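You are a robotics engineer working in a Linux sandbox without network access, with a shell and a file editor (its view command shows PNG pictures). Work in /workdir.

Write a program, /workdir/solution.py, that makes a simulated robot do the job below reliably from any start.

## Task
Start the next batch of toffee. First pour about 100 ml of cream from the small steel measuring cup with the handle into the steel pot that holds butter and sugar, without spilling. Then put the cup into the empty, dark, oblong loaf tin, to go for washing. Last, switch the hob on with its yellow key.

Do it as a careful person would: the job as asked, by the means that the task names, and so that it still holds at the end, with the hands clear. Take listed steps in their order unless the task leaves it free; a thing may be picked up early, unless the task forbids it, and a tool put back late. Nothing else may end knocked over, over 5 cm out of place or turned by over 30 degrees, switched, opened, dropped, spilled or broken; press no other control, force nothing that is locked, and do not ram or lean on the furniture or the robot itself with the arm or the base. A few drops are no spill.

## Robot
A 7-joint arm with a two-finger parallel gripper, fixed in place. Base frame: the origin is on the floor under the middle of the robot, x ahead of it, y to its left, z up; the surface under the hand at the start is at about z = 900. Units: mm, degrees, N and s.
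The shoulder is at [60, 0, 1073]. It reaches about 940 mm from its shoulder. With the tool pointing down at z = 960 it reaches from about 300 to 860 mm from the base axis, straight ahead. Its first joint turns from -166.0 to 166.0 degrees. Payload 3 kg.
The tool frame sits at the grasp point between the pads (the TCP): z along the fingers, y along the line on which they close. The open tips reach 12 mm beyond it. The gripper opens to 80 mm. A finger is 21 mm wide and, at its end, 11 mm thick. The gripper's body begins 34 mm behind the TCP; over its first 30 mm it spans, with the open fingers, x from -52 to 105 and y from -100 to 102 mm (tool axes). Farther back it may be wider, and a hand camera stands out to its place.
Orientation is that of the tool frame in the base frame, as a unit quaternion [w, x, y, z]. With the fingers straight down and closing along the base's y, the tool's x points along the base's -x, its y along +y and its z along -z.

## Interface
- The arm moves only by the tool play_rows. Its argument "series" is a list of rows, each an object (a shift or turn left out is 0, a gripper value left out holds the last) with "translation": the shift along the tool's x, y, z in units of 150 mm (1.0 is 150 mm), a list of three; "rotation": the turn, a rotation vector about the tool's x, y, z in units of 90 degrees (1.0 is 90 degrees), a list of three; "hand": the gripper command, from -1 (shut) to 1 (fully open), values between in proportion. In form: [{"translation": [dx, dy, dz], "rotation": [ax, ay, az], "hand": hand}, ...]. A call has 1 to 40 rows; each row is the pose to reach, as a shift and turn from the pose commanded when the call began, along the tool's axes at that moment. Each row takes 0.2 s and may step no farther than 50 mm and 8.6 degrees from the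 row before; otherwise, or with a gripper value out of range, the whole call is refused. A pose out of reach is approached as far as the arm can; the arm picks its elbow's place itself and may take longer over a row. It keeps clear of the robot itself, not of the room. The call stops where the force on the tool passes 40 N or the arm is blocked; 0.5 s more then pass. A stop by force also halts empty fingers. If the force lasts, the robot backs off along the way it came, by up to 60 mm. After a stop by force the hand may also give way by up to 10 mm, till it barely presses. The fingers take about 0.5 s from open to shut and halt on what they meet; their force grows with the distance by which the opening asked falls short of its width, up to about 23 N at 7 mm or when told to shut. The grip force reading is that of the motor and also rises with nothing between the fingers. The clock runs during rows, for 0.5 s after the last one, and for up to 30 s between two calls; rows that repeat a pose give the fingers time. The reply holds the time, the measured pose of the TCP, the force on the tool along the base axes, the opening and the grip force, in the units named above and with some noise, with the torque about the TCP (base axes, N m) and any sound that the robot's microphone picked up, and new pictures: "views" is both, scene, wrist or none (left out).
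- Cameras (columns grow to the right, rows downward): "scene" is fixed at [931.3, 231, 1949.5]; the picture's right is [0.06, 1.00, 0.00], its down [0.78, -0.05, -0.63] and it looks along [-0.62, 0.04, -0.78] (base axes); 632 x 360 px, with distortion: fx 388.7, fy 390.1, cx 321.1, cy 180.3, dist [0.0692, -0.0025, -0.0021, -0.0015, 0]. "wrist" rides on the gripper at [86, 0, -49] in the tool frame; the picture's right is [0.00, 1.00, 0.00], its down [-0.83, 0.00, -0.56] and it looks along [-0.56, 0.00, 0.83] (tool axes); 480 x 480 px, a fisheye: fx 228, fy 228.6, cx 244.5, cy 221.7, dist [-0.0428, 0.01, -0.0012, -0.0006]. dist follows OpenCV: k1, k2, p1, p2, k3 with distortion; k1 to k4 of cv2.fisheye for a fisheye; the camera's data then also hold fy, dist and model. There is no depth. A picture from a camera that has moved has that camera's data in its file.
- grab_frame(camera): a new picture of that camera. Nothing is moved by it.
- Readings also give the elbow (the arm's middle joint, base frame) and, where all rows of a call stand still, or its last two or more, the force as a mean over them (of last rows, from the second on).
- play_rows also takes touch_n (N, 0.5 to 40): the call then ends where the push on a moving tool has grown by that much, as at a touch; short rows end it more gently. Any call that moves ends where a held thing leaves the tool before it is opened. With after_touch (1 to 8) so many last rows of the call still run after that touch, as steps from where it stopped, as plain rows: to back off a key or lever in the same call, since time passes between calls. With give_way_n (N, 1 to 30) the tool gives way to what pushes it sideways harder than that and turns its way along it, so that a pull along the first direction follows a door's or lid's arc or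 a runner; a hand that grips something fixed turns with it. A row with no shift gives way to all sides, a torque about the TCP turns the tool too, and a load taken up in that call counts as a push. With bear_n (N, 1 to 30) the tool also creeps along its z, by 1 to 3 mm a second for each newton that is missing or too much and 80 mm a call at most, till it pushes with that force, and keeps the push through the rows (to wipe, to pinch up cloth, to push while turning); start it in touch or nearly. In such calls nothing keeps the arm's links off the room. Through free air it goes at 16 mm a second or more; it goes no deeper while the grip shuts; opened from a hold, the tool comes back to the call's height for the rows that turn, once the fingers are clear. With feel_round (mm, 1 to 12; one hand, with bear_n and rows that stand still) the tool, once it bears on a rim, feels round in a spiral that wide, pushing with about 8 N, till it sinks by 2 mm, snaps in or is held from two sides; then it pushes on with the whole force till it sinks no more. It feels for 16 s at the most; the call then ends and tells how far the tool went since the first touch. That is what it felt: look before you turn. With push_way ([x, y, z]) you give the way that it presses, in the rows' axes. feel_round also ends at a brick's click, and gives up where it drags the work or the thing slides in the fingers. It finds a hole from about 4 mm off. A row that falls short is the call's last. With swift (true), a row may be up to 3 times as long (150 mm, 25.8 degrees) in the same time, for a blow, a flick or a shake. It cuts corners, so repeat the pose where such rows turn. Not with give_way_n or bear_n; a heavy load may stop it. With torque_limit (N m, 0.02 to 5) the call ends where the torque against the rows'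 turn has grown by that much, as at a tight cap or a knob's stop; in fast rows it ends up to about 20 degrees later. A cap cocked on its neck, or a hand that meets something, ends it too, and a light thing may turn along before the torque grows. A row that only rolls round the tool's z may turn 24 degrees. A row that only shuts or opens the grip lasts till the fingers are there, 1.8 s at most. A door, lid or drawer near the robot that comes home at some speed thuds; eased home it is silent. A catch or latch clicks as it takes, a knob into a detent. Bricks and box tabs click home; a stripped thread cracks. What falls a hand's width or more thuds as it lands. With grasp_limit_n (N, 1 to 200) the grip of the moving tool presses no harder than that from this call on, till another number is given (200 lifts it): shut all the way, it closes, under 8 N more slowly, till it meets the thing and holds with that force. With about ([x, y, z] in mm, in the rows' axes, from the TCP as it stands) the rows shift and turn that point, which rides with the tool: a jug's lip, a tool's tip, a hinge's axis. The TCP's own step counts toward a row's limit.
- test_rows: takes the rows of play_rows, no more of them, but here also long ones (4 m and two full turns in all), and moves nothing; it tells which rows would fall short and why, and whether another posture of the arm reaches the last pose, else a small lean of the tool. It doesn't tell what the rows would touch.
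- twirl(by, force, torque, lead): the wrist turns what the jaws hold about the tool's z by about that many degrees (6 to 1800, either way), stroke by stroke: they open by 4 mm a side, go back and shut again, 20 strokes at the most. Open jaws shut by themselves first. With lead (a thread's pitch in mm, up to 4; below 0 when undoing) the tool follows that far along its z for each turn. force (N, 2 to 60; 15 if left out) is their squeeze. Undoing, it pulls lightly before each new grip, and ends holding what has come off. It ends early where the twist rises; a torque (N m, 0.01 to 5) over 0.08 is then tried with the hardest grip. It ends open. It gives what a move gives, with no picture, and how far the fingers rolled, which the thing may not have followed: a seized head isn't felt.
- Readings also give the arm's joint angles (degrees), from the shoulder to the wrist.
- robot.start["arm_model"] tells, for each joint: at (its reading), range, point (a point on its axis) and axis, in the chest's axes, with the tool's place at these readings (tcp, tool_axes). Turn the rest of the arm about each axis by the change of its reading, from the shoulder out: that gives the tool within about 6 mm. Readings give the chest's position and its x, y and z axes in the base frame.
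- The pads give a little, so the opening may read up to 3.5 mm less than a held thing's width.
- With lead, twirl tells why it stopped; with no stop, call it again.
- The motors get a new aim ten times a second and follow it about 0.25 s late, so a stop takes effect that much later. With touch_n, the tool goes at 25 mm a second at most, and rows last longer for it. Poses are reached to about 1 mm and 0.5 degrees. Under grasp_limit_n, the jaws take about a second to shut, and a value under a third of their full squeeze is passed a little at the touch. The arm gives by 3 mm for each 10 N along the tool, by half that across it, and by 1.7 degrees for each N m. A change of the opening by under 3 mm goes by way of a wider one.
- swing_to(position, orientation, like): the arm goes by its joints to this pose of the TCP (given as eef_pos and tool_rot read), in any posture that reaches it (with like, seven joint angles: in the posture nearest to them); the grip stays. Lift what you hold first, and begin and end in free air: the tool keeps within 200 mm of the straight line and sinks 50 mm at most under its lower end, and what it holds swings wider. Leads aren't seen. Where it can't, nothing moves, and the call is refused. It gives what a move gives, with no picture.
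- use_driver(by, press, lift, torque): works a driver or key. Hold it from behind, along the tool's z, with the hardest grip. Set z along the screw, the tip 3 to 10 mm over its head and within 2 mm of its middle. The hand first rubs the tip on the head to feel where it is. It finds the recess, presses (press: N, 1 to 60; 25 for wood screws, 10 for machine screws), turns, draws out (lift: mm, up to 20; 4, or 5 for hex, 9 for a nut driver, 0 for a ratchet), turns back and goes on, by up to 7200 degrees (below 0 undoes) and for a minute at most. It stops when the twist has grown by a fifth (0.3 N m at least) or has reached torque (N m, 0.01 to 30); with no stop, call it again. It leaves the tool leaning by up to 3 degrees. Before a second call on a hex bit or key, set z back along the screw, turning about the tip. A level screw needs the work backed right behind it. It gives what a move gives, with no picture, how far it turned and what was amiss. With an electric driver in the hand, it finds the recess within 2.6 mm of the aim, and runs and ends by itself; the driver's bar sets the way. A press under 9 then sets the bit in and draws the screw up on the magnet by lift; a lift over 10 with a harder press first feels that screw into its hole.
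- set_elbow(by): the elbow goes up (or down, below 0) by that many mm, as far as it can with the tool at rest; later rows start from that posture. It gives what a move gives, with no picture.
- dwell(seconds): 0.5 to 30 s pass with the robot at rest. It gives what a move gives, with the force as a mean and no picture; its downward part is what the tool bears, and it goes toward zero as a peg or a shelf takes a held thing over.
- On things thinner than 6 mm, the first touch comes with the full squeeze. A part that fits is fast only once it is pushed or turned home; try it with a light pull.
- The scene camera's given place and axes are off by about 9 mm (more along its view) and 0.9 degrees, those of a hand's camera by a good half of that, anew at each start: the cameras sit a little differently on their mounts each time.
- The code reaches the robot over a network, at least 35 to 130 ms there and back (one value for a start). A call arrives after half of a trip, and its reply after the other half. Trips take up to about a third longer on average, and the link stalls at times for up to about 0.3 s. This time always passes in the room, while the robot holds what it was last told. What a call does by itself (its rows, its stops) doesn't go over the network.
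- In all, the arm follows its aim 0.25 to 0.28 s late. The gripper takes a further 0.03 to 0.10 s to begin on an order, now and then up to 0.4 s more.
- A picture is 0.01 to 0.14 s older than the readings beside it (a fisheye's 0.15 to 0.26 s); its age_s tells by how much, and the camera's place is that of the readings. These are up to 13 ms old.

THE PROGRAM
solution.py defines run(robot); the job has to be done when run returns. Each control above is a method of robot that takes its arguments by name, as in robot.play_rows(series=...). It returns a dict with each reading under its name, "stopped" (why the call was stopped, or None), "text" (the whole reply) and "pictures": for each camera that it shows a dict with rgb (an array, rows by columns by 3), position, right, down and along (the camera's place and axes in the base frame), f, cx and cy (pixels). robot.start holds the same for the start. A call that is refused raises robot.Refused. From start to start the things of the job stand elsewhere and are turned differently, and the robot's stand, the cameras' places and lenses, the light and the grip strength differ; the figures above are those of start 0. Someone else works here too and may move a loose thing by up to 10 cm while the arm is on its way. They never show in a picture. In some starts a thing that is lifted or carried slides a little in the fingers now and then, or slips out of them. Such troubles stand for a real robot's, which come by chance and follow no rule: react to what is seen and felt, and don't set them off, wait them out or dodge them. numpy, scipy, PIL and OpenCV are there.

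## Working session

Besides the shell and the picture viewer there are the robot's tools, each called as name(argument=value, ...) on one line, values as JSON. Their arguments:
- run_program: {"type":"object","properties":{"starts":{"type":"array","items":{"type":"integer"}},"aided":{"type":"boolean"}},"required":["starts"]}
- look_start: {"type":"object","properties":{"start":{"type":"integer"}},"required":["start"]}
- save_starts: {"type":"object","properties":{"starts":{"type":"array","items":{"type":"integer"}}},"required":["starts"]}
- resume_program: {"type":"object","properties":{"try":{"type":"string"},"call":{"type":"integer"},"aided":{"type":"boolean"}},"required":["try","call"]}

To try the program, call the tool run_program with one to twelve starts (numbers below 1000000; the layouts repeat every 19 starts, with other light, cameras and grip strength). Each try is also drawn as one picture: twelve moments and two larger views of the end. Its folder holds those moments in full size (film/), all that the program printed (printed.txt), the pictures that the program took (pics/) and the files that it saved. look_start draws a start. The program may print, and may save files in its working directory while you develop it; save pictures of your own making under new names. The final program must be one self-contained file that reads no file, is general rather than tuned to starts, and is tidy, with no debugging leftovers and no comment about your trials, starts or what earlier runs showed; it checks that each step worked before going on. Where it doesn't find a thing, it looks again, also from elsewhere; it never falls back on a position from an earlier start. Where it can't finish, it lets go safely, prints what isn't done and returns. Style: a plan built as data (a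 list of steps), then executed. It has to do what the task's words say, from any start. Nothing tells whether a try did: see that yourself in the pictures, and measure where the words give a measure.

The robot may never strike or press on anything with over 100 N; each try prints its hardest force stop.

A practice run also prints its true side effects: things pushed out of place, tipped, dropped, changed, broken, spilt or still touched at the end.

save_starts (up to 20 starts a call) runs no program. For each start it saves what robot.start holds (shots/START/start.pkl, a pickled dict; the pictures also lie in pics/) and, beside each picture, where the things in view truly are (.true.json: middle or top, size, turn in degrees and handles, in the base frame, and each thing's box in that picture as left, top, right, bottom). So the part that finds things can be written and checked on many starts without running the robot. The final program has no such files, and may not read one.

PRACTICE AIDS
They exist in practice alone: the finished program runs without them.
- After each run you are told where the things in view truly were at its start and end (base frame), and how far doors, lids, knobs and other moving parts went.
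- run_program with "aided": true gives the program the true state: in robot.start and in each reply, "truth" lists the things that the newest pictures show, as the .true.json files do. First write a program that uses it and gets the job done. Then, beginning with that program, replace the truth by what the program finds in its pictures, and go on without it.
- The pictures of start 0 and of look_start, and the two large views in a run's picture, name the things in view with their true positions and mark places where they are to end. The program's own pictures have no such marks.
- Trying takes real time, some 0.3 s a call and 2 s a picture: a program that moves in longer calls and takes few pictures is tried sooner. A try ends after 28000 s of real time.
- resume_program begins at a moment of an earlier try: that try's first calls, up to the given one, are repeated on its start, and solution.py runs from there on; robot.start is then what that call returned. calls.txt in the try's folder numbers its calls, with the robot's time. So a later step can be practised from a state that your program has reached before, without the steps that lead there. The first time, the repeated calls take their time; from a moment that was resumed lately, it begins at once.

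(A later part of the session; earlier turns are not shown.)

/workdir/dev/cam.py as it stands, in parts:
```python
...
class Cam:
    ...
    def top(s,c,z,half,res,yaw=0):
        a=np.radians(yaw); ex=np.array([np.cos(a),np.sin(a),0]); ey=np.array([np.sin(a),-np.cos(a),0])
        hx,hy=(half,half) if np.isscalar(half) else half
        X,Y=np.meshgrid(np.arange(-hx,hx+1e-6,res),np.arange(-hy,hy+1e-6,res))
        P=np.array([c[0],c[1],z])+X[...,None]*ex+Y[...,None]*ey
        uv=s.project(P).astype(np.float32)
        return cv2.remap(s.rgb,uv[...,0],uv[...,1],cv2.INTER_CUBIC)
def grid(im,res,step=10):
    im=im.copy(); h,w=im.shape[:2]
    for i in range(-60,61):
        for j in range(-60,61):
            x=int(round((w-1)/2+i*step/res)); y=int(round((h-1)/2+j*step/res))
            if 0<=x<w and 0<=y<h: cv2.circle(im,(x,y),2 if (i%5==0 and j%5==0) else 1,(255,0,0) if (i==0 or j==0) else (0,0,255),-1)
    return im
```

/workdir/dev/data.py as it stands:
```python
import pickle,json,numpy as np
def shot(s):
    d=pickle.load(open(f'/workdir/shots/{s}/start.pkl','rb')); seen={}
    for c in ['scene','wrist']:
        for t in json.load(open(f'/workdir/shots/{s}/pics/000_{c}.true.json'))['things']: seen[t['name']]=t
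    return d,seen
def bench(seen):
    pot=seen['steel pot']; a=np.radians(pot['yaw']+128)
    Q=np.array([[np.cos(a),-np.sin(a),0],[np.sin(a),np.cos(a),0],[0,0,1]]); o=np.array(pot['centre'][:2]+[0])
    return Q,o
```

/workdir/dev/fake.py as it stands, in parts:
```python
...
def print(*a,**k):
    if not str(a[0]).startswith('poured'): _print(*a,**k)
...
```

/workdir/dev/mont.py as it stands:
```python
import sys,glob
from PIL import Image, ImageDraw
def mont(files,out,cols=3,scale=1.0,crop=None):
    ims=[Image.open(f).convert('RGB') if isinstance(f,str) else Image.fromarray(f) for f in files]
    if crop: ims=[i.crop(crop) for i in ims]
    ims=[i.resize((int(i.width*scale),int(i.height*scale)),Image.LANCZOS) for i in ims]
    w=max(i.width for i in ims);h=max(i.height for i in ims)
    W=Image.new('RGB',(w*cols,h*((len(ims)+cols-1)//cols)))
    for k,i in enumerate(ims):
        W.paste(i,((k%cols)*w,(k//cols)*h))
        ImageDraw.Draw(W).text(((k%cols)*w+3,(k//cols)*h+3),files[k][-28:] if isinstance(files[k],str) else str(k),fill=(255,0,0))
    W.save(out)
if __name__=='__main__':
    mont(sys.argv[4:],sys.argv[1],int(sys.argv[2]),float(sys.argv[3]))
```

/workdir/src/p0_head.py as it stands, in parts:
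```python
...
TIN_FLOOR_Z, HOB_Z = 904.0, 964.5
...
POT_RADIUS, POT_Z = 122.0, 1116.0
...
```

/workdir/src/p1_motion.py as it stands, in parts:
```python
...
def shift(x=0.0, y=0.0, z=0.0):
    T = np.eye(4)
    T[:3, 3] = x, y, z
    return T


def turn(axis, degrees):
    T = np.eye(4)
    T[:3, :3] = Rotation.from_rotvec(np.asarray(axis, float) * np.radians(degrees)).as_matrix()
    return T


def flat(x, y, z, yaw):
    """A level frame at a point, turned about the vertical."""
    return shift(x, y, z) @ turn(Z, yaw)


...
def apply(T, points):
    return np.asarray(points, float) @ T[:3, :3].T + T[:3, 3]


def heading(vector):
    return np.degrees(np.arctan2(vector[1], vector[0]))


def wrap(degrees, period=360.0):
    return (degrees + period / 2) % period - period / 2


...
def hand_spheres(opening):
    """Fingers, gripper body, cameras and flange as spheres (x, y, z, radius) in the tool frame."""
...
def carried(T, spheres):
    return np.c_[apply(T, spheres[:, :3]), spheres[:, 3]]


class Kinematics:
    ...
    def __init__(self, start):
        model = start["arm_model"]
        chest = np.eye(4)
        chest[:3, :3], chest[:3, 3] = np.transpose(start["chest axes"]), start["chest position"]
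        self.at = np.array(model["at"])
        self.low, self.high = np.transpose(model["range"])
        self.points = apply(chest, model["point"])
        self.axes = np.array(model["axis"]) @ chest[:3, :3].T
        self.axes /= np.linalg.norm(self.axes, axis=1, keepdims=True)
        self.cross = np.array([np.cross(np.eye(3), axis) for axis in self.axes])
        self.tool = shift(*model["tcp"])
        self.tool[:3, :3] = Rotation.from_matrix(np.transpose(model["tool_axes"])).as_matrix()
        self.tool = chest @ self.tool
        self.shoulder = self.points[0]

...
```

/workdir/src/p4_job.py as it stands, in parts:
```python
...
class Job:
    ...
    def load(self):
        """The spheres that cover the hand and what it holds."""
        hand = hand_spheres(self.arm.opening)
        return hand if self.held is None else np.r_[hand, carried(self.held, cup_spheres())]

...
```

run_program(starts=[0,4,6,11,16], aided=true)

```text
start 0: the program ran to its end; ended at 258 s after 64 calls; force stops 0; side effects: none; picture: runs/012_start0/film.png
truly, at the start (base frame, mm): measuring cup middle [336.0, 449.0, 926.0], turned 142.0 degrees; steel pot middle [620.0, 325.0, 1040.0], turned -83.0 degrees; loaf tin middle [51.0, 621.0, 935.0], turned -28.0 degrees; hob power key middle [565.0, 123.0, 964.0], slid to -0.0 (shut 0.0, open 2.0)
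truly, at the end (base frame, mm): measuring cup middle [34.0, 630.0, 930.0], turned 153.0 degrees; steel pot middle [620.0, 325.0, 1040.0], turned -83.0 degrees; loaf tin middle [51.0, 621.0, 935.0], turned -28.0 degrees; hob power key middle [565.0, 123.0, 964.0], slid to -0.0 (shut 0.0, open 2.0); hob minus key middle [505.0, 184.0, 964.0], slid to -0.0 (shut 0.0, open 2.0); hob plus key middle [531.0, 157.0, 964.0], slid to -0.0 (shut 0.0, open 2.0); butter piece middle [546.0, 317.0, 1066.0], turned -135.0 degrees; butter piece middle [613.0, 262.0, 1059.0], turned -123.0 degrees; butter piece middle [614.0, 336.0, 1058.0], turned -121.0 degrees; butter piece middle [661.0, 301.0, 1063.0], turned -117.0 degrees; muscovado sugar brick middle [647.0, 298.0, 996.0], turned -135.0 degrees; induction hob middle [596.0, 301.0, 932.0], turned -45.0 degrees; butter piece middle [601.0, 386.0, 1043.0], turned -131.0 degrees; bench scale power key middle [678.0, 29.0, 939.0], slid to -0.0 (shut 0.0, open 2.0); bench scale middle [799.0, 53.0, 939.0], turned -45.0 degrees
truly, parts that move: hob power key slides from 0 (shut) to 2 (open) mm: -0 at the start, -0 to 1.3 on the way, -0 at the end; hob minus key slides from 0 (shut) to 2 (open) mm: -0 at the start, -0 to -0 on the way, -0 at the end; hob plus key slides from 0 (shut) to 2 (open) mm: -0 at the start, -0 to -0 on the way, -0 at the end; bench scale power key slides from 0 (shut) to 2 (open) mm: -0 at the start, -0 to -0 on the way, -0 at the end; cloth drawer slides from 0 (shut) to 400 (open) mm: 0 at the start, 0 to 0 on the way, 0 at the end; thermometer power key slides from 0 (shut) to 2 (open) mm: -0 at the start, -0 to -0 on the way, -0 at the end
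  held [4.0, -0.0, -16.0] [-0.0, 1.0] tilt 0
  held [3.0, -0.0, -17.0] [1.0, -1.0] tilt 1
poured 103 ml by weight
  w [-1.89, -1.12, -1.01, -0.88]
  held [3.0, -0.0, -15.0] [-2.0, -0.0] tilt 1
  in tin 0 [904.0, 956.0] [24.  1.]

start 4: the program ran to its end; ended at 237 s after 60 calls; force stops 0; side effects: none; picture: runs/012_start4/film.png
truly, at the start (base frame, mm): measuring cup middle [226.0, 462.0, 926.0], turned 35.0 degrees; steel pot middle [655.0, 360.0, 1040.0], turned -83.0 degrees; loaf tin middle [298.0, 857.0, 935.0], turned 118.0 degrees; hob power key middle [601.0, 159.0, 964.0], slid to -0.0 (shut 0.0, open 2.0); recipe sheet middle [659.0, 498.0, 1488.0]; pin magnet middle [597.0, 548.0, 1608.0], turned 36.0 degrees
truly, at the end (base frame, mm): measuring cup middle [296.0, 854.0, 930.0], turned 135.0 degrees; steel pot middle [655.0, 360.0, 1040.0], turned -83.0 degrees; loaf tin middle [298.0, 857.0, 935.0], turned 118.0 degrees; hob power key middle [601.0, 159.0, 964.0], slid to -0.0 (shut 0.0, open 2.0); hob minus key middle [540.0, 219.0, 964.0], slid to -0.0 (shut 0.0, open 2.0); hob plus key middle [567.0, 193.0, 964.0], slid to -0.0 (shut 0.0, open 2.0); butter piece middle [581.0, 352.0, 1066.0], turned -135.0 degrees; butter piece middle [649.0, 297.0, 1059.0], turned -123.0 degrees; butter piece middle [650.0, 371.0, 1058.0], turned -121.0 degrees; butter piece middle [696.0, 336.0, 1063.0], turned -117.0 degrees; muscovado sugar brick middle [682.0, 333.0, 996.0], turned -135.0 degrees; induction hob middle [631.0, 336.0, 932.0], turned -45.0 degrees; butter piece middle [637.0, 421.0, 1043.0], turned -131.0 degrees; butter piece middle [698.0, 395.0, 1042.0], turned -125.0 degrees; bench scale power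 key middle [713.0, 64.0, 939.0], slid to -0.0 (shut 0.0, open 2.0); bench scale middle [835.0, 88.0, 939.0], turned -45.0 degrees
truly, parts that move: hob power key slides from 0 (shut) to 2 (open) mm: -0 at the start, -0 to 1.4 on the way, -0 at the end; hob minus key slides from 0 (shut) to 2 (open) mm: -0 at the start, -0 to -0 on the way, -0 at the end; hob plus key slides from 0 (shut) to 2 (open) mm: -0 at the start, -0 to -0 on the way, -0 at the end; bench scale power key slides from 0 (shut) to 2 (open) mm: -0 at the start, -0 to -0 on the way, -0 at the end; cloth drawer slides from 0 (shut) to 400 (open) mm: 0 at the start, 0 to 0 on the way, 0 at the end; spice scale tare key slides from 0 (shut) to 2 (open) mm: -0 at the start, -0 to -0 on the way, -0 at the end; thermometer power key slides from 0 (shut) to 2 (open) mm: -0 at the start, -0 to -0 on the way, -0 at the end
  held [-0.0, 0.0, -16.0] [1.0, 2.0] tilt 0
  held [-1.0, 0.0, -16.0] [-0.0, 0.0] tilt 1
poured 103 ml by weight
  w [-1.91, -1.23, -0.9]
  held [-0.0, 0.0, -15.0] [1.0, -1.0] tilt 1
  in tin 0 [904.0, 956.0] [-43. -10.]

start 6: the program ran to its end; ended at 231 s after 60 calls; force stops 0; side effects: none; picture: runs/012_start6/film.png
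truly, at the start (base frame, mm): measuring cup middle [267.0, 504.0, 926.0], turned -47.0 degrees; steel pot middle [620.0, 396.0, 1040.0], turned -83.0 degrees; loaf tin middle [55.0, 663.0, 935.0], turned -49.0 degrees; hob power key middle [565.0, 194.0, 964.0], slid to -0.0 (shut 0.0, open 2.0); butter piece middle [546.0, 388.0, 1066.0], turned -135.0 degrees; recipe sheet middle [624.0, 534.0, 1488.0]; butter piece middle [613.0, 333.0, 1059.0], turned -123.0 degrees; butter piece middle [614.0, 407.0, 1058.0], turned -121.0 degrees
truly, at the end (base frame, mm): steel pot middle [620.0, 396.0, 1040.0], turned -83.0 degrees; loaf tin middle [55.0, 663.0, 935.0], turned -49.0 degrees; hob power key middle [565.0, 194.0, 964.0], slid to -0.0 (shut 0.0, open 2.0); hob minus key middle [505.0, 255.0, 964.0], slid to -0.0 (shut 0.0, open 2.0); hob plus key middle [531.0, 228.0, 964.0], slid to -0.0 (shut 0.0, open 2.0); butter piece middle [546.0, 388.0, 1066.0], turned -135.0 degrees; butter piece middle [613.0, 333.0, 1059.0], turned -123.0 degrees; butter piece middle [614.0, 407.0, 1058.0], turned -121.0 degrees; butter piece middle [661.0, 372.0, 1063.0], turned -117.0 degrees; induction hob middle [596.0, 372.0, 932.0], turned -45.0 degrees; butter piece middle [601.0, 456.0, 1043.0], turned -131.0 degrees; butter piece middle [663.0, 430.0, 1042.0], turned -125.0 degrees; bench scale power key middle [678.0, 100.0, 939.0], slid to -0.0 (shut 0.0, open 2.0); bench scale middle [799.0, 124.0, 939.0], turned -45.0 degrees
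truly, parts that move: hob power key slides from 0 (shut) to 2 (open) mm: -0 at the start, -0 to 1.5 on the way, -0 at the end; hob minus key slides from 0 (shut) to 2 (open) mm: -0 at the start, -0 to -0 on the way, -0 at the end; hob plus key slides from 0 (shut) to 2 (open) mm: -0 at the start, -0 to -0 on the way, -0 at the end; bench scale power key slides from 0 (shut) to 2 (open) mm: -0 at the start, -0 to -0 on the way, -0 at the end; cloth drawer slides from 0 (shut) to 400 (open) mm: 0 at the start, 0 to 0 on the way, 0 at the end; spice scale tare key slides from 0 (shut) to 2 (open) mm: -0 at the start, -0 to -0 on the way, -0 at the end
  held [3.0, 0.0, -16.0] [-0.0, -0.0] tilt 0
  held [3.0, 0.0, -15.0] [-1.0, -0.0] tilt 0
poured 106 ml by weight
  w [-1.89, -1.18, -0.85]
  held [3.0, 0.0, -15.0] [-0.0, 0.0] tilt 1
  in tin 0 [904.0, 956.0] [-27.   2.]

start 11: the program ran to its end; ended at 251 s after 59 calls; force stops 0; side effects: none; picture: runs/012_start11/film.png
truly, at the start (base frame, mm): measuring cup middle [365.0, 639.0, 926.0], turned -114.0 degrees; steel pot middle [620.0, 396.0, 1040.0], turned -83.0 degrees; loaf tin middle [148.0, 765.0, 935.0], turned -167.0 degrees; hob power key middle [565.0, 194.0, 964.0], slid to -0.0 (shut 0.0, open 2.0)
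truly, at the end (base frame, mm): measuring cup middle [140.0, 776.0, 930.0], turned 26.0 degrees; steel pot middle [620.0, 396.0, 1040.0], turned -83.0 degrees; loaf tin middle [149.0, 765.0, 935.0], turned -167.0 degrees; hob power key middle [565.0, 194.0, 964.0], slid to -0.0 (shut 0.0, open 2.0); hob minus key middle [505.0, 255.0, 964.0], slid to -0.0 (shut 0.0, open 2.0); hob plus key middle [531.0, 228.0, 964.0], slid to -0.0 (shut 0.0, open 2.0); butter piece middle [546.0, 388.0, 1066.0], turned -135.0 degrees; butter piece middle [613.0, 333.0, 1059.0], turned -123.0 degrees; butter piece middle [614.0, 407.0, 1058.0], turned -121.0 degrees; butter piece middle [661.0, 371.0, 1063.0], turned -117.0 degrees; induction hob middle [596.0, 371.0, 932.0], turned -45.0 degrees; butter piece middle [601.0, 456.0, 1043.0], turned -131.0 degrees; butter piece middle [663.0, 430.0, 1042.0], turned -125.0 degrees; bench scale power key middle [678.0, 99.0, 939.0], slid to -0.0 (shut 0.0, open 2.0); bench scale middle [799.0, 123.0, 939.0], turned -45.0 degrees
truly, parts that move: hob power key slides from 0 (shut) to 2 (open) mm: -0 at the start, -0 to 1.4 on the way, -0 at the end; hob minus key slides from 0 (shut) to 2 (open) mm: -0 at the start, -0 to -0 on the way, -0 at the end; hob plus key slides from 0 (shut) to 2 (open) mm: -0 at the start, -0 to -0 on the way, -0 at the end; bench scale power key slides from 0 (shut) to 2 (open) mm: -0 at the start, -0 to -0 on the way, -0 at the end; cloth drawer slides from 0 (shut) to 400 (open) mm: 0 at the start, 0 to 0 on the way, 0 at the end; thermometer power key slides from 0 (shut) to 2 (open) mm: -0 at the start, -0 to -0 on the way, -0 at the end; spice scale tare key slides from 0 (shut) to 2 (open) mm: -0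 at the start, -0 to -0 on the way, -0 at the end; calculator plus key slides from 0 (shut) to 2 (open) mm: -0 at the start, -0 to -0 on the way, -0 at the end
  held [-5.0, -0.0, -14.0] [0.0, 1.0] tilt 0
  held [-4.0, 0.0, -16.0] [-3.0, -0.0] tilt 3
poured 104 ml by weight
  w [-1.95, -1.14, -1.06, -0.93]
  held [-5.0, -0.0, -17.0] [-4.0, -0.0] tilt 4
  in tin 0 [904.0, 956.0] [49. -3.]

start 16: the program ran to its end; ended at 231 s after 60 calls; force stops 0; side effects: none; picture: runs/012_start16/film.png
truly, at the start (base frame, mm): measuring cup middle [259.0, 426.0, 926.0], turned -65.0 degrees; steel pot middle [620.0, 396.0, 1040.0], turned -83.0 degrees; loaf tin middle [259.0, 876.0, 935.0], turned 9.0 degrees; hob power key middle [565.0, 194.0, 964.0], slid to -0.0 (shut 0.0, open 2.0); butter piece middle [546.0, 388.0, 1066.0], turned -135.0 degrees; butter piece middle [613.0, 333.0, 1059.0], turned -123.0 degrees; hob minus key middle [505.0, 255.0, 964.0], slid to -0.0 (shut 0.0, open 2.0); hob plus key middle [531.0, 228.0, 964.0], slid to -0.0 (shut 0.0, open 2.0); recipe sheet middle [624.0, 534.0, 1488.0]
truly, at the end (base frame, mm): measuring cup middle [254.0, 888.0, 930.0], turned 13.0 degrees; steel pot middle [620.0, 396.0, 1040.0], turned -83.0 degrees; loaf tin middle [259.0, 876.0, 935.0], turned 9.0 degrees; hob power key middle [565.0, 194.0, 964.0], slid to -0.0 (shut 0.0, open 2.0); hob minus key middle [505.0, 255.0, 964.0], slid to -0.0 (shut 0.0, open 2.0); hob plus key middle [531.0, 228.0, 964.0], slid to -0.0 (shut 0.0, open 2.0); butter piece middle [546.0, 388.0, 1066.0], turned -135.0 degrees; butter piece middle [614.0, 407.0, 1058.0], turned -121.0 degrees; butter piece middle [661.0, 372.0, 1063.0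], turned -117.0 degrees; induction hob middle [596.0, 372.0, 932.0], turned -45.0 degrees; butter piece middle [601.0, 456.0, 1043.0], turned -131.0 degrees; butter piece middle [663.0, 430.0, 1042.0], turned -125.0 degrees; bench scale power key middle [678.0, 100.0, 939.0], slid to -0.0 (shut 0.0, open 2.0); bench scale middle [799.0, 124.0, 939.0], turned -45.0 degrees
truly, parts that move: hob power key slides from 0 (shut) to 2 (open) mm: -0 at the start, -0 to 1.5 on the way, -0 at the end; hob minus key slides from 0 (shut) to 2 (open) mm: -0 at the start, -0 to -0 on the way, -0 at the end; hob plus key slides from 0 (shut) to 2 (open) mm: -0 at the start, -0 to -0 on the way, -0 at the end; bench scale power key slides from 0 (shut) to 2 (open) mm: -0 at the start, -0 to -0 on the way, -0 at the end; bench scale tare key slides from 0 (shut) to 2 (open) mm: -0 at the start, -0 to -0 on the way, -0 at the end; cloth drawer slides from 0 (shut) to 400 (open) mm: 0 at the start, 0 to 0 on the way, 0 at the end; calculator zero key slides from 0 (shut) to 2 (open) mm: -0 at the start, -0 to -0 on the way, -0 at the end; thermometer power key slides from 0 (shut) to 2 (open) mm: -0 at the start, -0 to -0 on the way, -0 at the end
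  held [-0.0, -0.0, -16.0] [-0.0, 0.0] tilt 0
  held [-1.0, -0.0, -16.0] [0.0, -1.0] tilt 0
poured 112 ml by weight
  w [-1.87, -1.24, -0.77]
  held [-0.0, -0.0, -16.0] [-1.0, 1.0] tilt 0
  in tin 0 [904.0, 956.0] [-46.  10.]
```

```bash
cd /workdir
python3 - <<'E'
import pickle,sys,glob
sys.path.insert(0,'dev')
from mont import mont
for f in sorted(glob.glob('runs/012_*')):
    L=pickle.load(open(f+'/log.pkl','rb'))
    print(f,[(l['truth']['measuring cup']['tilt'],-l['mean force'][2]) for l in L if l['call']=='dwell' and l['kw']['seconds']>5],[(l['stopped'][:40],l['ft_force']) for l in L if l.get('stopped')],[l['heard'] for l in L if l.get('heard')])
L=pickle.load(open('runs/012_start16/log.pkl','rb'))
ims=[l['pictures']['wrist']['rgb'] for l in L if l.get('pictures') and 'wrist' in l['pictures']]
print([l['tag'] for l in L if l.get('pictures')])
mont(ims,'/tmp/m.png',4,0.8)
E
```

```text
runs/012_start0 [(1, 1.89), (50, 1.12), (59, 1.01), (66, 0.88)] [('stopped in row 33: the force on the tool', [0.3, -0.2, 0.4]), ('stopped in row 13: the force on the tool', [0.0, -0.7, 0.8])] ['click']
runs/012_start11 [(0, 1.95), (51, 1.14), (58, 1.06), (62, 0.93)] [('stopped in row 30: the force on the tool', [-0.2, -0.1, 0.5]), ('stopped in row 16: the force on the tool', [-0.9, 0.3, 1.9])] ['click']
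runs/012_start16 [(0, 1.87), (51, 1.24), (70, 0.77)] [('stopped in row 33: the force on the tool', [-0.8, 0.6, -0.5]), ('stopped in row 10: the force on the tool', [0.5, 0.3, 1.9])] ['click']
runs/012_start4 [(1, 1.91), (50, 1.23), (65, 0.9)] [('stopped in row 15: the force on the tool', [-1.5, -0.4, 0.6])] ['click']
runs/012_start6 [(1, 1.89), (52, 1.18), (64, 0.85)] [('stopped in row 32: the force on the tool', [-0.2, -0.3, 0.6]), ('stopped in row 17: the force on the tool', [0.2, -0.1, 1.0])] ['click']
['start', 'survey', 'survey', 'survey', 'survey', 'pick_up', 'pick_up', 'pick_up', 'pick_up', 'pour', 'put_in_tin', 'put_in_tin', 'put_in_tin', 'put_in_tin', 'switch_on', 'switch_on']
```

View /tmp/m.png

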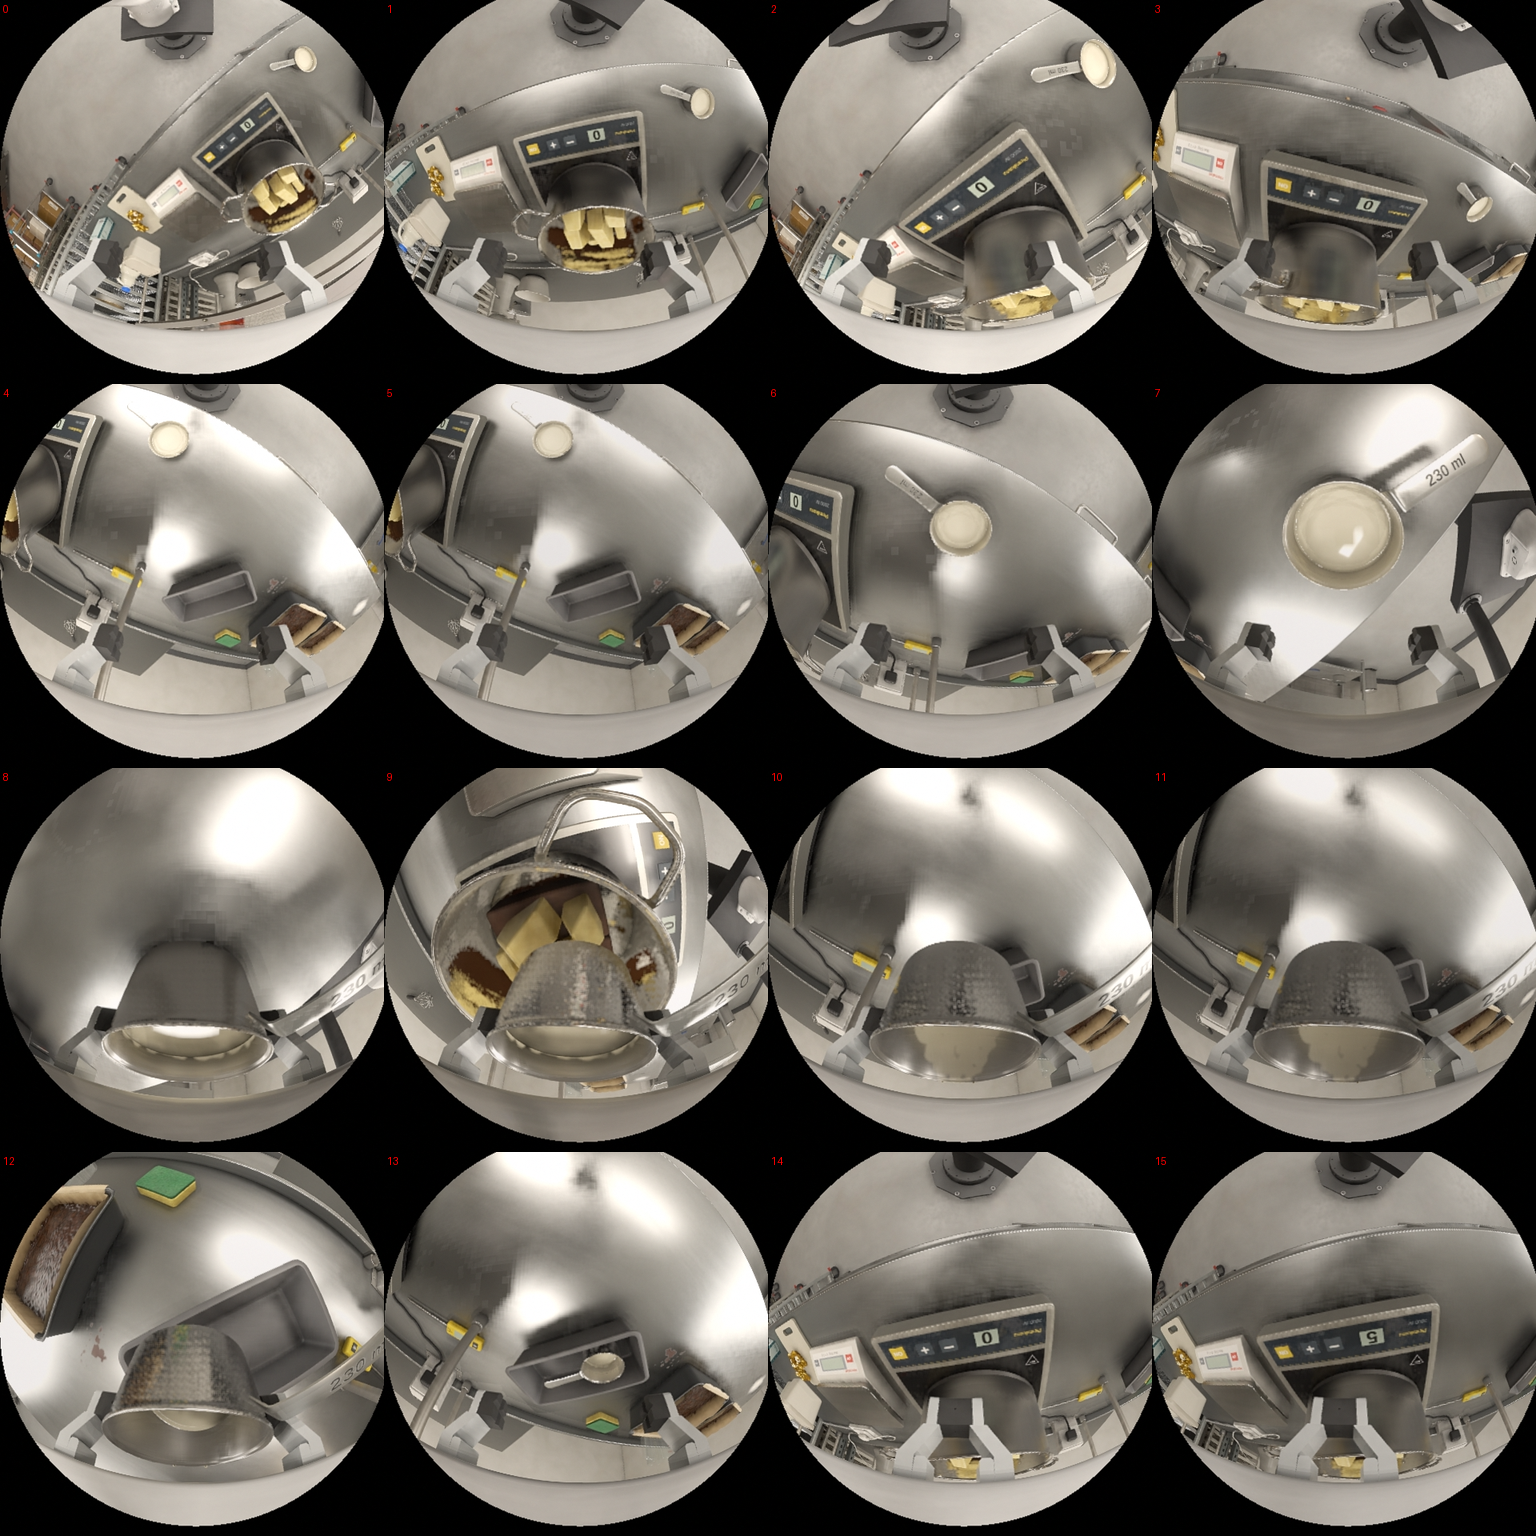

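```bash
cd /workdir; python3 - <<'E'
import pickle,sys,numpy as np
sys.path.insert(0,'dev')
from mont import mont
from cam import *
cal=np.load('dev/cal0.npy'); print(cal)
L=pickle.load(open('runs/012_start0/log.pkl','rb')); P=[l for l in L if l.get('pictures')]
t=P[6]['truth']; c=t['measuring cup']; p=t['steel pot']; k=t['hob power key']
C=lambda i:Cam(P[i]['pictures']['wrist'],cal[:3],cal[3:])
a=grid(C(7).top(c['centre'],951,(100,70),0.25,c['yaw']),0.25)
b=grid(C(9).top(p['centre'],1109,(200,140),0.5,p['yaw']),0.5)
d=grid(C(1).top(p['centre'],1109,(200,140),0.5,p['yaw']),0.5)
y=np.radians(p['yaw']+128); o=np.array(k['centre'][:2])+104.6*np.array([-np.sin(y),np.cos(y)])
e=grid(C(3).top(o+40*np.array([np.cos(y),np.sin(y)]),964.5,(160,112),0.4,p['yaw']+128-90),0.4)
mont([a,b,d,e],'/tmp/m.png',2,1)
E
```

```text
[ 0.13854681  4.23572136  1.63553119  0.18898975  0.09055509 -0.28637071]
```

View /tmp/m.png

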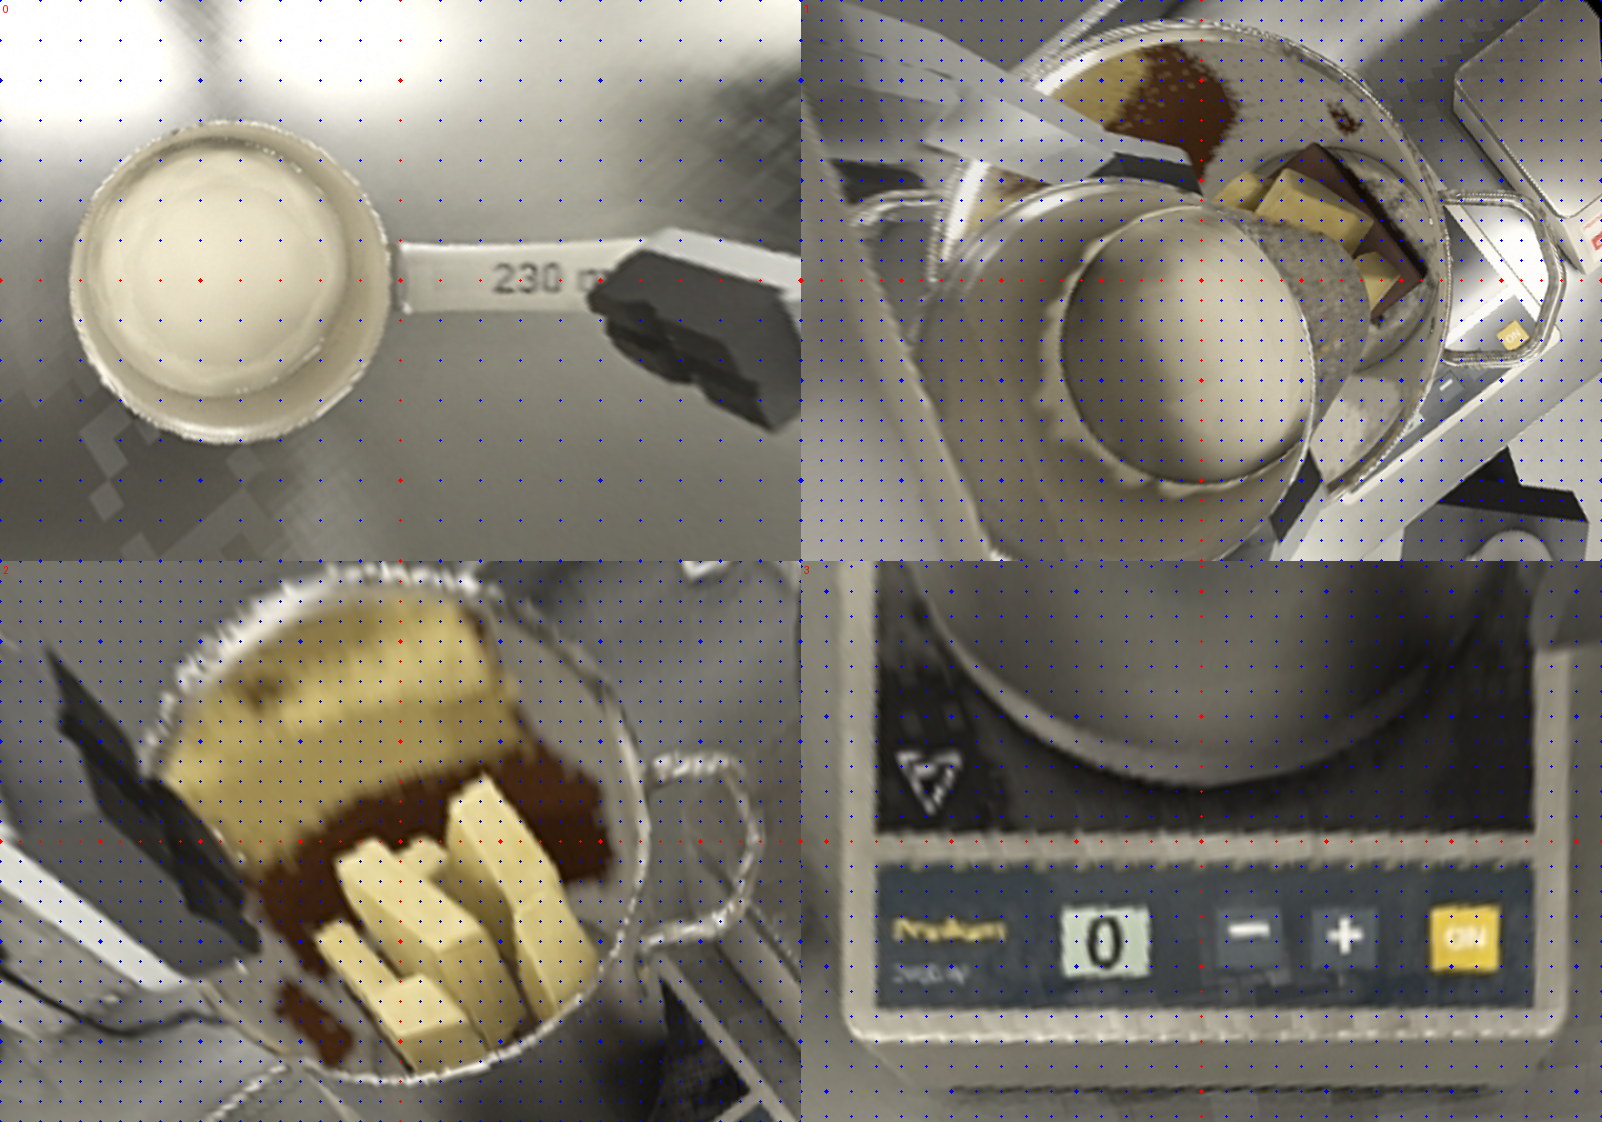

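```bash
cd /workdir; cat > src/p3_vision.py <<'E'


# ---------------------------------------------------------------- seeing

def nudge(values):
    """A pose from a shift and a rotation vector."""
    return shift(*values[:3]) @ turn(values[3:], 1)


def line(corners, step, light=0):
    """Edge points (x, y, direction, light) along a polygon; light is 1 if it is lighter on the right, -1 if darker."""
    rows = []
    for a, b in zip(np.array(corners, float), np.array(corners[1:], float)):
        count = max(1, round(np.linalg.norm(b - a) / step))
        rows += [(*a + (b - a) * (k + 0.5) / count, heading(b - a), light) for k in range(count)]
    return np.array(rows)


def frame(xs, ys, step, light=0, corner=2.0):
    """Edge points round a rectangle, without its corners; light is 1 if it is lighter outside."""
    (x0, x1), (y0, y1), c = xs, ys, corner
    sides = [((x0 + c, y0), (x1 - c, y0)), ((x1, y0 + c), (x1, y1 - c)),
             ((x1 - c, y1), (x0 + c, y1)), ((x0, y1 - c), (x0, y0 + c))]
    return np.concatenate([line(side, step, light) for side in sides])


def ring(radius, count):
    angles = np.linspace(0, 360, count, endpoint=False)
    return np.c_[radius * np.cos(np.radians(angles)), radius * np.sin(np.radians(angles)), angles + 90, 0 * angles]


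def tinted(points, light, warm):
    """Spots (x, y, light, warm) that together count this much for being light and for being yellowish."""
    return np.c_[points[:, :2], np.tile([light, warm], (len(points), 1)) / len(points)]


def area(xs, ys):
    return np.array(list(itertools.product(np.linspace(*xs, 7), np.linspace(*ys, 7))))


class Shape:
    """The looks of a thing in the level plane of its top: edges and tinted spots."""

    def __init__(self, edges, tints, cell, turns):
        self.edges, self.tints = np.concatenate(edges), np.concatenate(tints or [np.empty((0, 4))])
        self.cell, self.turns = cell, turns         # the grain of a search, in mm, and the turns that it tries
        self.points = np.c_[self.edges[:, :2], np.zeros(len(self.edges))]
        angles = np.radians(self.edges[:, 2])
        self.tangents = np.c_[np.cos(angles), np.sin(angles), 0 * angles]
        self.half = int(np.linalg.norm(self.points, axis=1).max() / cell) + 4

    def template(self, yaw):
        """What a top view's features are weighted with, for the thing turned by yaw."""
        double = np.radians(2 * (self.edges[:, 2] + yaw + 90))
        edges = np.c_[self.edges[:, :2], np.c_[np.cos(double), np.sin(double), 0 * double, 0 * double] / len(double)]
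        spots = np.r_[edges, np.insert(self.tints, [2, 2], 0, axis=1)]
        cells = np.rint(spots[:, :2] @ turn(Z, yaw)[:2, :2].T / self.cell).astype(int) + self.half
        template = np.zeros((2 * self.half + 1, 2 * self.half + 1, 4), np.float32)
        np.add.at(template, (cells[:, 1], cells[:, 0]), spots[:, 2:])
        return cv2.GaussianBlur(template, (0, 0), 0.6)


DISPLAY = ((-14.0, 13.3), (21.7, 56.7))
HOB = Shape([frame((-27, 31.5), (-132, 131), 9, 1), frame((-12.5, 12.5), (-118.3, -91.4), 4, -1),
             frame(*DISPLAY, 4, -1), line([(43.5, -128), (43.5, 127)], 12, -1),
             line([(48, -132), (110, -132)], 9, 1), line([(110, 131), (48, 131)], 9, 1)],
            [tinted(area((-9, 9), (-114, -95)), 0.1, 0.4), tinted(area((-20, 25), (-80, 15)), -0.3, -0.4),
             tinted(area((-10, 10), (25, 53)), 0.1, 0), tinted(area((35, 40), (-125, 125)), 0.1, 0)],
            3.0, range(0, 360, 4))
POT_HANDLE = line([(128, -42), (160, -42), (175, -22), (180, 0), (175, 22), (160, 42), (128, 42)], 6)
POT = Shape([ring(POT_RADIUS, 120), POT_HANDLE, POT_HANDLE * (-1, -1, 1, 1)],
            [tinted(area((-70, 70), (-70, 70)), 0, 0.3), tinted(ring(150, 40), 0, -0.3)], 4.0, range(0, 180, 8))
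TIN = Shape([frame((-125, 125), (-65, 65), 7, 0, 15), frame((-118, 118), (-57.5, 57.5), 7, 0, 9)],
            [tinted(area((-105, 105), (-45, 45)), -0.1, -0.4)], 2.5, range(0, 180, 3))
CUP_HANDLE = line([(47, -8.3), (85, -8.6), (116, -10), (124, -6), (126, 0), (124, 6), (116, 10), (85, 8.6), (47, 8.3)], 4)
CUP = Shape([ring(40, 64), CUP_HANDLE],
            [tinted(area((-20, 20), (-20, 20)), 0.1, 0.3), tinted(ring(54, 40), -0.1, -0.3)], 2.0, range(0, 360, 4))
RIM = Shape([ring(40, 96)], [], 2.0, [0])


class View:
    """A picture with its camera. The mount corrects the camera's given pose; blockers are spheres in the way."""

    def __init__(self, picture, mount, blockers):
        self.rgb = cv2.GaussianBlur(picture["rgb"].astype(np.float32), (0, 0), 0.6)
        self.given = shift(*picture["position"])
        self.given[:3, :3] = Rotation.from_matrix(np.transpose([picture[k] for k in ("right", "down", "along")])).as_matrix()
        self.focal, self.middle = np.array([picture["f"], picture["fy"]]), np.array([picture["cx"], picture["cy"]])
        self.dist, self.fisheye = picture["dist"], picture["model"] == "fisheye"
        self.mount, self.blockers = mount, blockers

    def project(self, points, mount=None):
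        x, y, z = np.moveaxis(apply(np.linalg.inv(self.given @ nudge(self.mount if mount is None else mount)), points), -1, 0)
        if self.fisheye:
            radius = np.hypot(x, y) + 1e-9
            angle = np.arctan2(radius, z)
            scale = angle * np.polyval([*self.dist[3::-1], 1], angle ** 2) / radius
            return np.stack([x * scale, y * scale], -1) * self.focal + self.middle
        k1, k2, p1, p2, k3 = self.dist
        x, y = np.clip([x, y] / np.maximum(z, 1), -1.5, 1.5)
        square = x * x + y * y
        scale = np.polyval([k3, k2, k1, 1], square) + 2 * (p1 * y + p2 * x)
        return np.stack([x * scale + p2 * square, y * scale + p1 * square], -1) * self.focal + self.middle

    def sees(self, points):
        """Which points lie in the picture and are not hidden by the hand or what it holds."""
        pixels = self.project(points)
        seen = ((pixels > 3) & (pixels < np.subtract(self.rgb.shape[1::-1], 4))).all(-1)
        if self.fisheye:
            seen &= np.linalg.norm(pixels - self.middle, axis=-1) < len(self.rgb) / 2
        place = apply(self.given, self.mount[:3])
        rays = points - place
        rays /= np.linalg.norm(rays, axis=-1, keepdims=True)
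        for *middle, radius in self.blockers:
            towards = middle - place
            seen &= rays @ towards < np.sqrt(max(towards @ towards - radius ** 2, 0))
        return seen

    def colours(self, pixels):
        return cv2.remap(self.rgb, pixels.astype(np.float32), None, cv2.INTER_LINEAR, borderMode=cv2.BORDER_REPLICATE)

    def from_above(self, pose, xs, ys, cell):
        """The picture laid out on the plane of a pose, with a row for each y, and where it is not hidden."""
        x, y = np.meshgrid(*[low + cell * (np.arange(2 * int((high - low) / cell)) - 0.5) / 2 for low, high in (xs, ys)])
        points = apply(pose, np.stack([x, y, 0 * x], -1))
        colours = cv2.resize(self.colours(self.project(points)), None, fx=0.5, fy=0.5, interpolation=cv2.INTER_AREA)
        return colours, self.sees(points[::2, ::2])

    def features(self, pose, xs, ys, cell):
        """For each cell of a top view: the run of an edge (as a doubled angle), lightness and yellowness."""
        colours, seen = self.from_above(pose, xs, ys, cell)
        if not seen.any():
            return np.zeros((*seen.shape, 4), np.float32)
        light = colours.mean(2)
        warm = (colours[..., 0] + colours[..., 1] - 2 * colours[..., 2]) / (2 * light + 20)
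        gx, gy = (cv2.Sobel(colours, cv2.CV_32F, *order, scale=1 / 8) for order in ((1, 0), (0, 1)))
        xx, yy, xy = (gx * gx).mean(2), (gy * gy).mean(2), (gx * gy).mean(2)
        power = xx + yy + EDGE_FLOOR ** 2
        features = np.dstack([(xx - yy) / power, 2 * xy / power,
                              np.tanh(2.5 * np.log((light + 10) / (cv2.blur(light, (61, 61)) + 10))),
                              np.clip((warm - np.median(warm[seen])) / 0.1, 0, 1)])
        return (features * seen[..., None]).astype(np.float32)

    def edges(self, shape, pose, reach):
        """The picture's edges near those of a shape, within reach pixels: which points, their pixels and normals."""
        points = apply(pose, shape.points)
        pixels = self.project(points)
        tangents = self.project(apply(pose, shape.points + shape.tangents)) - pixels
        tangents /= np.linalg.norm(tangents, axis=1, keepdims=True)
        normals = tangents[:, ::-1] * (-1, 1)
        offsets = np.arange(-reach - 1.5, reach + 1.6, 0.5)
        across = pixels[:, None] + offsets[:, None] * normals[:, None]
        profiles = np.mean([self.colours(across + k * tangents[:, None]) for k in (-1.2, 0, 1.2)], 0)
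        slopes = profiles[:, 2:] - profiles[:, :-2]
        light = shape.edges[:, 3:]
        slopes = np.where(light, light * slopes.mean(2), np.sqrt((slopes ** 2).mean(2)))
        before, peak, after, offsets = slopes[:, :-2], slopes[:, 1:-1], slopes[:, 2:], offsets[2:-2]
        strength = np.where((peak >= before) & (peak > after) & (peak > EDGE_FLOOR), peak, 0)
        pick = np.arange(len(pixels)), (np.sqrt(strength) * np.exp(-(offsets / reach) ** 2 / 2)).argmax(1)
        bend = np.minimum(before[pick] - 2 * peak[pick] + after[pick], -1e-6)
        found = pixels + (offsets[pick[1]] + np.clip((before - after)[pick] / bend, -1, 1) / 4)[:, None] * normals
        good = (strength[pick] > 0) & self.sees(points)
        return good, found[good], normals[good]

    def support(self, shape, pose):
        """The share of a shape's visible edges that the picture bears out."""
        good, found, _ = self.edges(shape, pose, 1.5)
        close = np.linalg.norm(found - self.project(apply(pose, shape.points[good])), axis=1) < 1
        return close.sum() / max(self.sees(apply(pose, shape.points)).sum(), 0.4 * len(good))


def fit(shape, pose, sightings, play, mount_play=(0,) * 6, reaches=(4, 2.5, 1.5)):
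    """Fits a shape's pose, and the camera's mount, to sightings (view, rough pose).

    play and mount_play tell how far each of six values may be off. Returns the pose and the mount.
    """
    spread = np.r_[play, mount_play].astype(float)
    free, mount = spread > 0, sightings[0][0].mount
    values = np.r_[np.zeros(6), mount]

    def unpack(x):
        values[free] = x
        return pose @ nudge(values[:6]), values[6:].copy()

    def errors(x):
        T, trial = unpack(x)
        misses = [((view.project(apply(T, shape.points[good]), trial) - found) * normals).sum(1)
                  for view, good, found, normals in matches]
        return np.r_[np.arcsinh(np.concatenate(misses) / 0.5) / 2, x / spread[free]]

    for reach in reaches:
        matches = [(view, *view.edges(shape, rough, reach)) for view, rough in sightings]
        T, mount[:] = unpack(least_squares(errors, values[free], x_scale=spread[free], max_nfev=25).x)
        sightings = [(view, T) for view, _ in sightings]
    return T


def find(shape, view, place, xs, ys, turns=None, count=4):
    """The likeliest pose of a shape on the plane of place, with its middle in the ranges xs and ys, and its score."""
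    margin = shape.half * shape.cell
    features = view.features(place, np.add(xs, (-margin, margin)), np.add(ys, (-margin, margin)), shape.cell)
    turns = shape.turns if turns is None else turns
    scores = np.array([cv2.matchTemplate(features, shape.template(yaw), cv2.TM_CCORR) for yaw in turns])
    best, results = scores.max(0), []
    for _ in range(count):
        row, col = np.unravel_index(best.argmax(), best.shape)
        rough = place @ flat(xs[0] + col * shape.cell, ys[0] + row * shape.cell, 0, turns[scores[:, row, col].argmax()])
        pose = fit(shape, rough, [(view, rough)], (5, 5, 0, 0, 0, 3))
        results.append((best[row, col] + view.support(shape, pose), pose, best[row, col]))
        cv2.circle(best, (int(col), int(row)), 8, -1, -1)
    return max(results, key=lambda result: result[0]), sorted(r[0] for r in results)
E
grep -q EDGE_FLOOR src/p0_head.py || cat >> src/p0_head.py <<'E'

# Seeing.
EDGE_FLOOR = 2.5        # a change of brightness from one pixel to the next that is more than grain
E
cat > dev/vt.py <<'E'
import sys,time,pickle,glob; sys.path.insert(0,'/workdir/dev')
from data import *
exec(''.join(open(f'/workdir/src/{f}').read() for f in ('p0_head.py','p1_motion.py','p3_vision.py')))
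def world(t):
    p=t['steel pot']; c=t['measuring cup']; n=t['loaf tin']; pot=flat(*p['centre'][:2],1116,p['yaw'])
    return dict(pot=pot,hob=flat(*p['centre'][:2],HOB_Z,p['yaw']+128)@shift(-181),tin=flat(*n['centre'][:2],970,n['yaw']),cup=flat(*c['centre'][:2],c['foot_top_z'][1],c['yaw'])@shift(-43.5))
def tool(l):
    w,x,y,z=l['tool_rot']; T=shift(*l['eef_pos']); T[:3,:3]=Rotation.from_quat([x,y,z,w]).as_matrix(); return T
def blockers(l,held=False):
    h=hand_spheres(l['opening']); h=h[(h[:,0]<30)&(h[:,2]>-50)]
    if held: h=np.r_[h,[(0,0,10,44)]]
    return carried(tool(l),h)
def err(T,W,period=360):
    D=np.linalg.inv(W)@T; return f'({D[0,3]:.1f},{D[1,3]:.1f},{wrap(heading(D[:3,0]),period):.1f})'
E
cat > /tmp/t1.py <<'E'
from vt import *
for s in range(19):
    d,t=shot(s); W=world(t); out=[]
    for c in ('scene','wrist'):
        t0=time.time(); v=View(d['pictures'][c],np.zeros(6),blockers(d) if c=='wrist' else [])
        (sc,T,raw),al=find(HOB,v,shift(z=HOB_Z),(100,900),(-700,700),range(-88,89,4))
        out.append(f'{c} {sc:.2f} {raw:.2f} next {al[-2]:.2f} {err(T,W["hob"])} {time.time()-t0:.1f}s')
    print(s,*out)
E
PYTHONPATH=dev python3 /tmp/t1.py
```

```text
Traceback (most recent call last):
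  File "/tmp/t1.py", line 1, in <module>
    from vt import *
  File "/workdir/dev/vt.py", line 3, in <module>
    exec(''.join(open(f'/workdir/src/{f}').read() for f in ('p0_head.py','p1_motion.py','p3_vision.py')))
    ~~~~^^^^^^^^^^^^^^^^^^^^^^^^^^^^^^^^^^^^^^^^^^^^^^^^^^^^^^^^^^^^^^^^^^^^^^^^^^^^^^^^^^^^^^^^^^^^^^^^^
  File "<string>", line 8, in <module>
ModuleNotFoundError: No module named 'cv2'
```

```bash
cd /workdir; cp /tmp/t1.py dev/t1.py; python3 dev/t1.py
```

```text
0 scene 1.52 0.90 next 1.03 (-8.4,7.5,-0.3) 3.8s wrist 2.61 1.61 next 1.34 (-3.5,2.0,-0.2) 3.4s
1 scene 2.52 1.63 next 1.27 (-3.6,-32.9,-0.2) 3.4s wrist 2.60 1.63 next 1.31 (-12.2,-2.3,-0.7) 3.6s
2 scene 2.63 1.63 next 1.45 (0.1,-4.6,0.1) 3.1s wrist 1.21 0.60 next 1.13 (-247.9,-358.2,-1.2) 3.6s
3 scene 2.68 1.68 next 1.60 (-9.6,23.4,-0.3) 3.4s wrist 2.64 1.65 next 1.18 (1.1,4.6,-0.2) 3.8s
4 scene 2.41 1.49 next 1.47 (-21.3,5.1,1.2) 3.1s wrist 2.64 1.64 next 1.35 (-3.7,0.1,-0.4) 3.1s
5 scene 2.62 1.62 next 1.48 (-15.8,-6.8,-0.0) 3.0s wrist 2.59 1.59 next 1.29 (-9.6,-11.5,-0.6) 2.6s
6 scene 2.56 1.58 next 1.38 (-7.2,22.2,1.0) 2.5s wrist 2.53 1.60 next 1.32 (-1.8,-6.0,-0.1) 3.3s
7 scene 2.53 1.53 next 1.76 (25.3,12.8,0.9) 3.6s wrist 2.58 1.58 next 1.32 (-9.8,1.9,-0.3) 3.5s
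8 scene 2.25 1.41 next 1.29 (-5.2,12.4,-0.3) 3.4s wrist 2.62 1.62 next 1.52 (-3.4,0.6,-0.1) 3.5s
9 scene 2.42 1.46 next 1.83 (18.7,-6.9,0.4) 3.3s wrist 2.51 1.51 next 1.20 (-8.9,-3.6,-0.1) 3.5s
10 scene 2.68 1.68 next 1.44 (-5.6,10.2,0.5) 3.5s wrist 2.57 1.60 next 1.35 (12.9,4.7,0.6) 3.5s
11 scene 2.66 1.66 next 1.37 (-2.6,4.0,0.0) 3.4s wrist 2.61 1.61 next 1.26 (-4.6,-0.5,-0.0) 3.5s
12 scene 2.47 1.63 next 1.41 (-9.7,-6.4,0.2) 3.3s wrist 2.62 1.62 next 1.25 (10.3,11.9,0.3) 3.4s
13 scene 2.52 1.55 next 1.52 (-7.3,5.0,0.0) 3.0s wrist 2.69 1.69 next 1.43 (-4.4,0.5,-0.4) 3.3s
14 scene 2.68 1.68 next 1.42 (4.1,-5.6,-0.7) 2.9s wrist 2.45 1.51 next 1.62 (1.8,-10.9,0.3) 3.7s
15 scene 2.43 1.54 next 1.66 (-0.5,-27.8,-0.3) 3.5s wrist 2.56 1.56 next 1.41 (-2.0,6.7,0.3) 3.4s
16 scene 2.64 1.64 next 1.55 (-9.1,-10.4,-0.5) 3.1s wrist 2.62 1.65 next 1.37 (1.5,-0.9,-0.3) 3.4s
17 scene 2.49 1.51 next 1.74 (-0.4,30.1,-0.0) 2.6s wrist 2.61 1.61 next 1.39 (-0.1,3.3,0.1) 2.9s
18 scene 2.55 1.55 next 1.84 (9.5,5.1,0.3) 2.4s wrist 2.61 1.61 next 1.36 (-5.6,1.0,0.4) 2.7s
```

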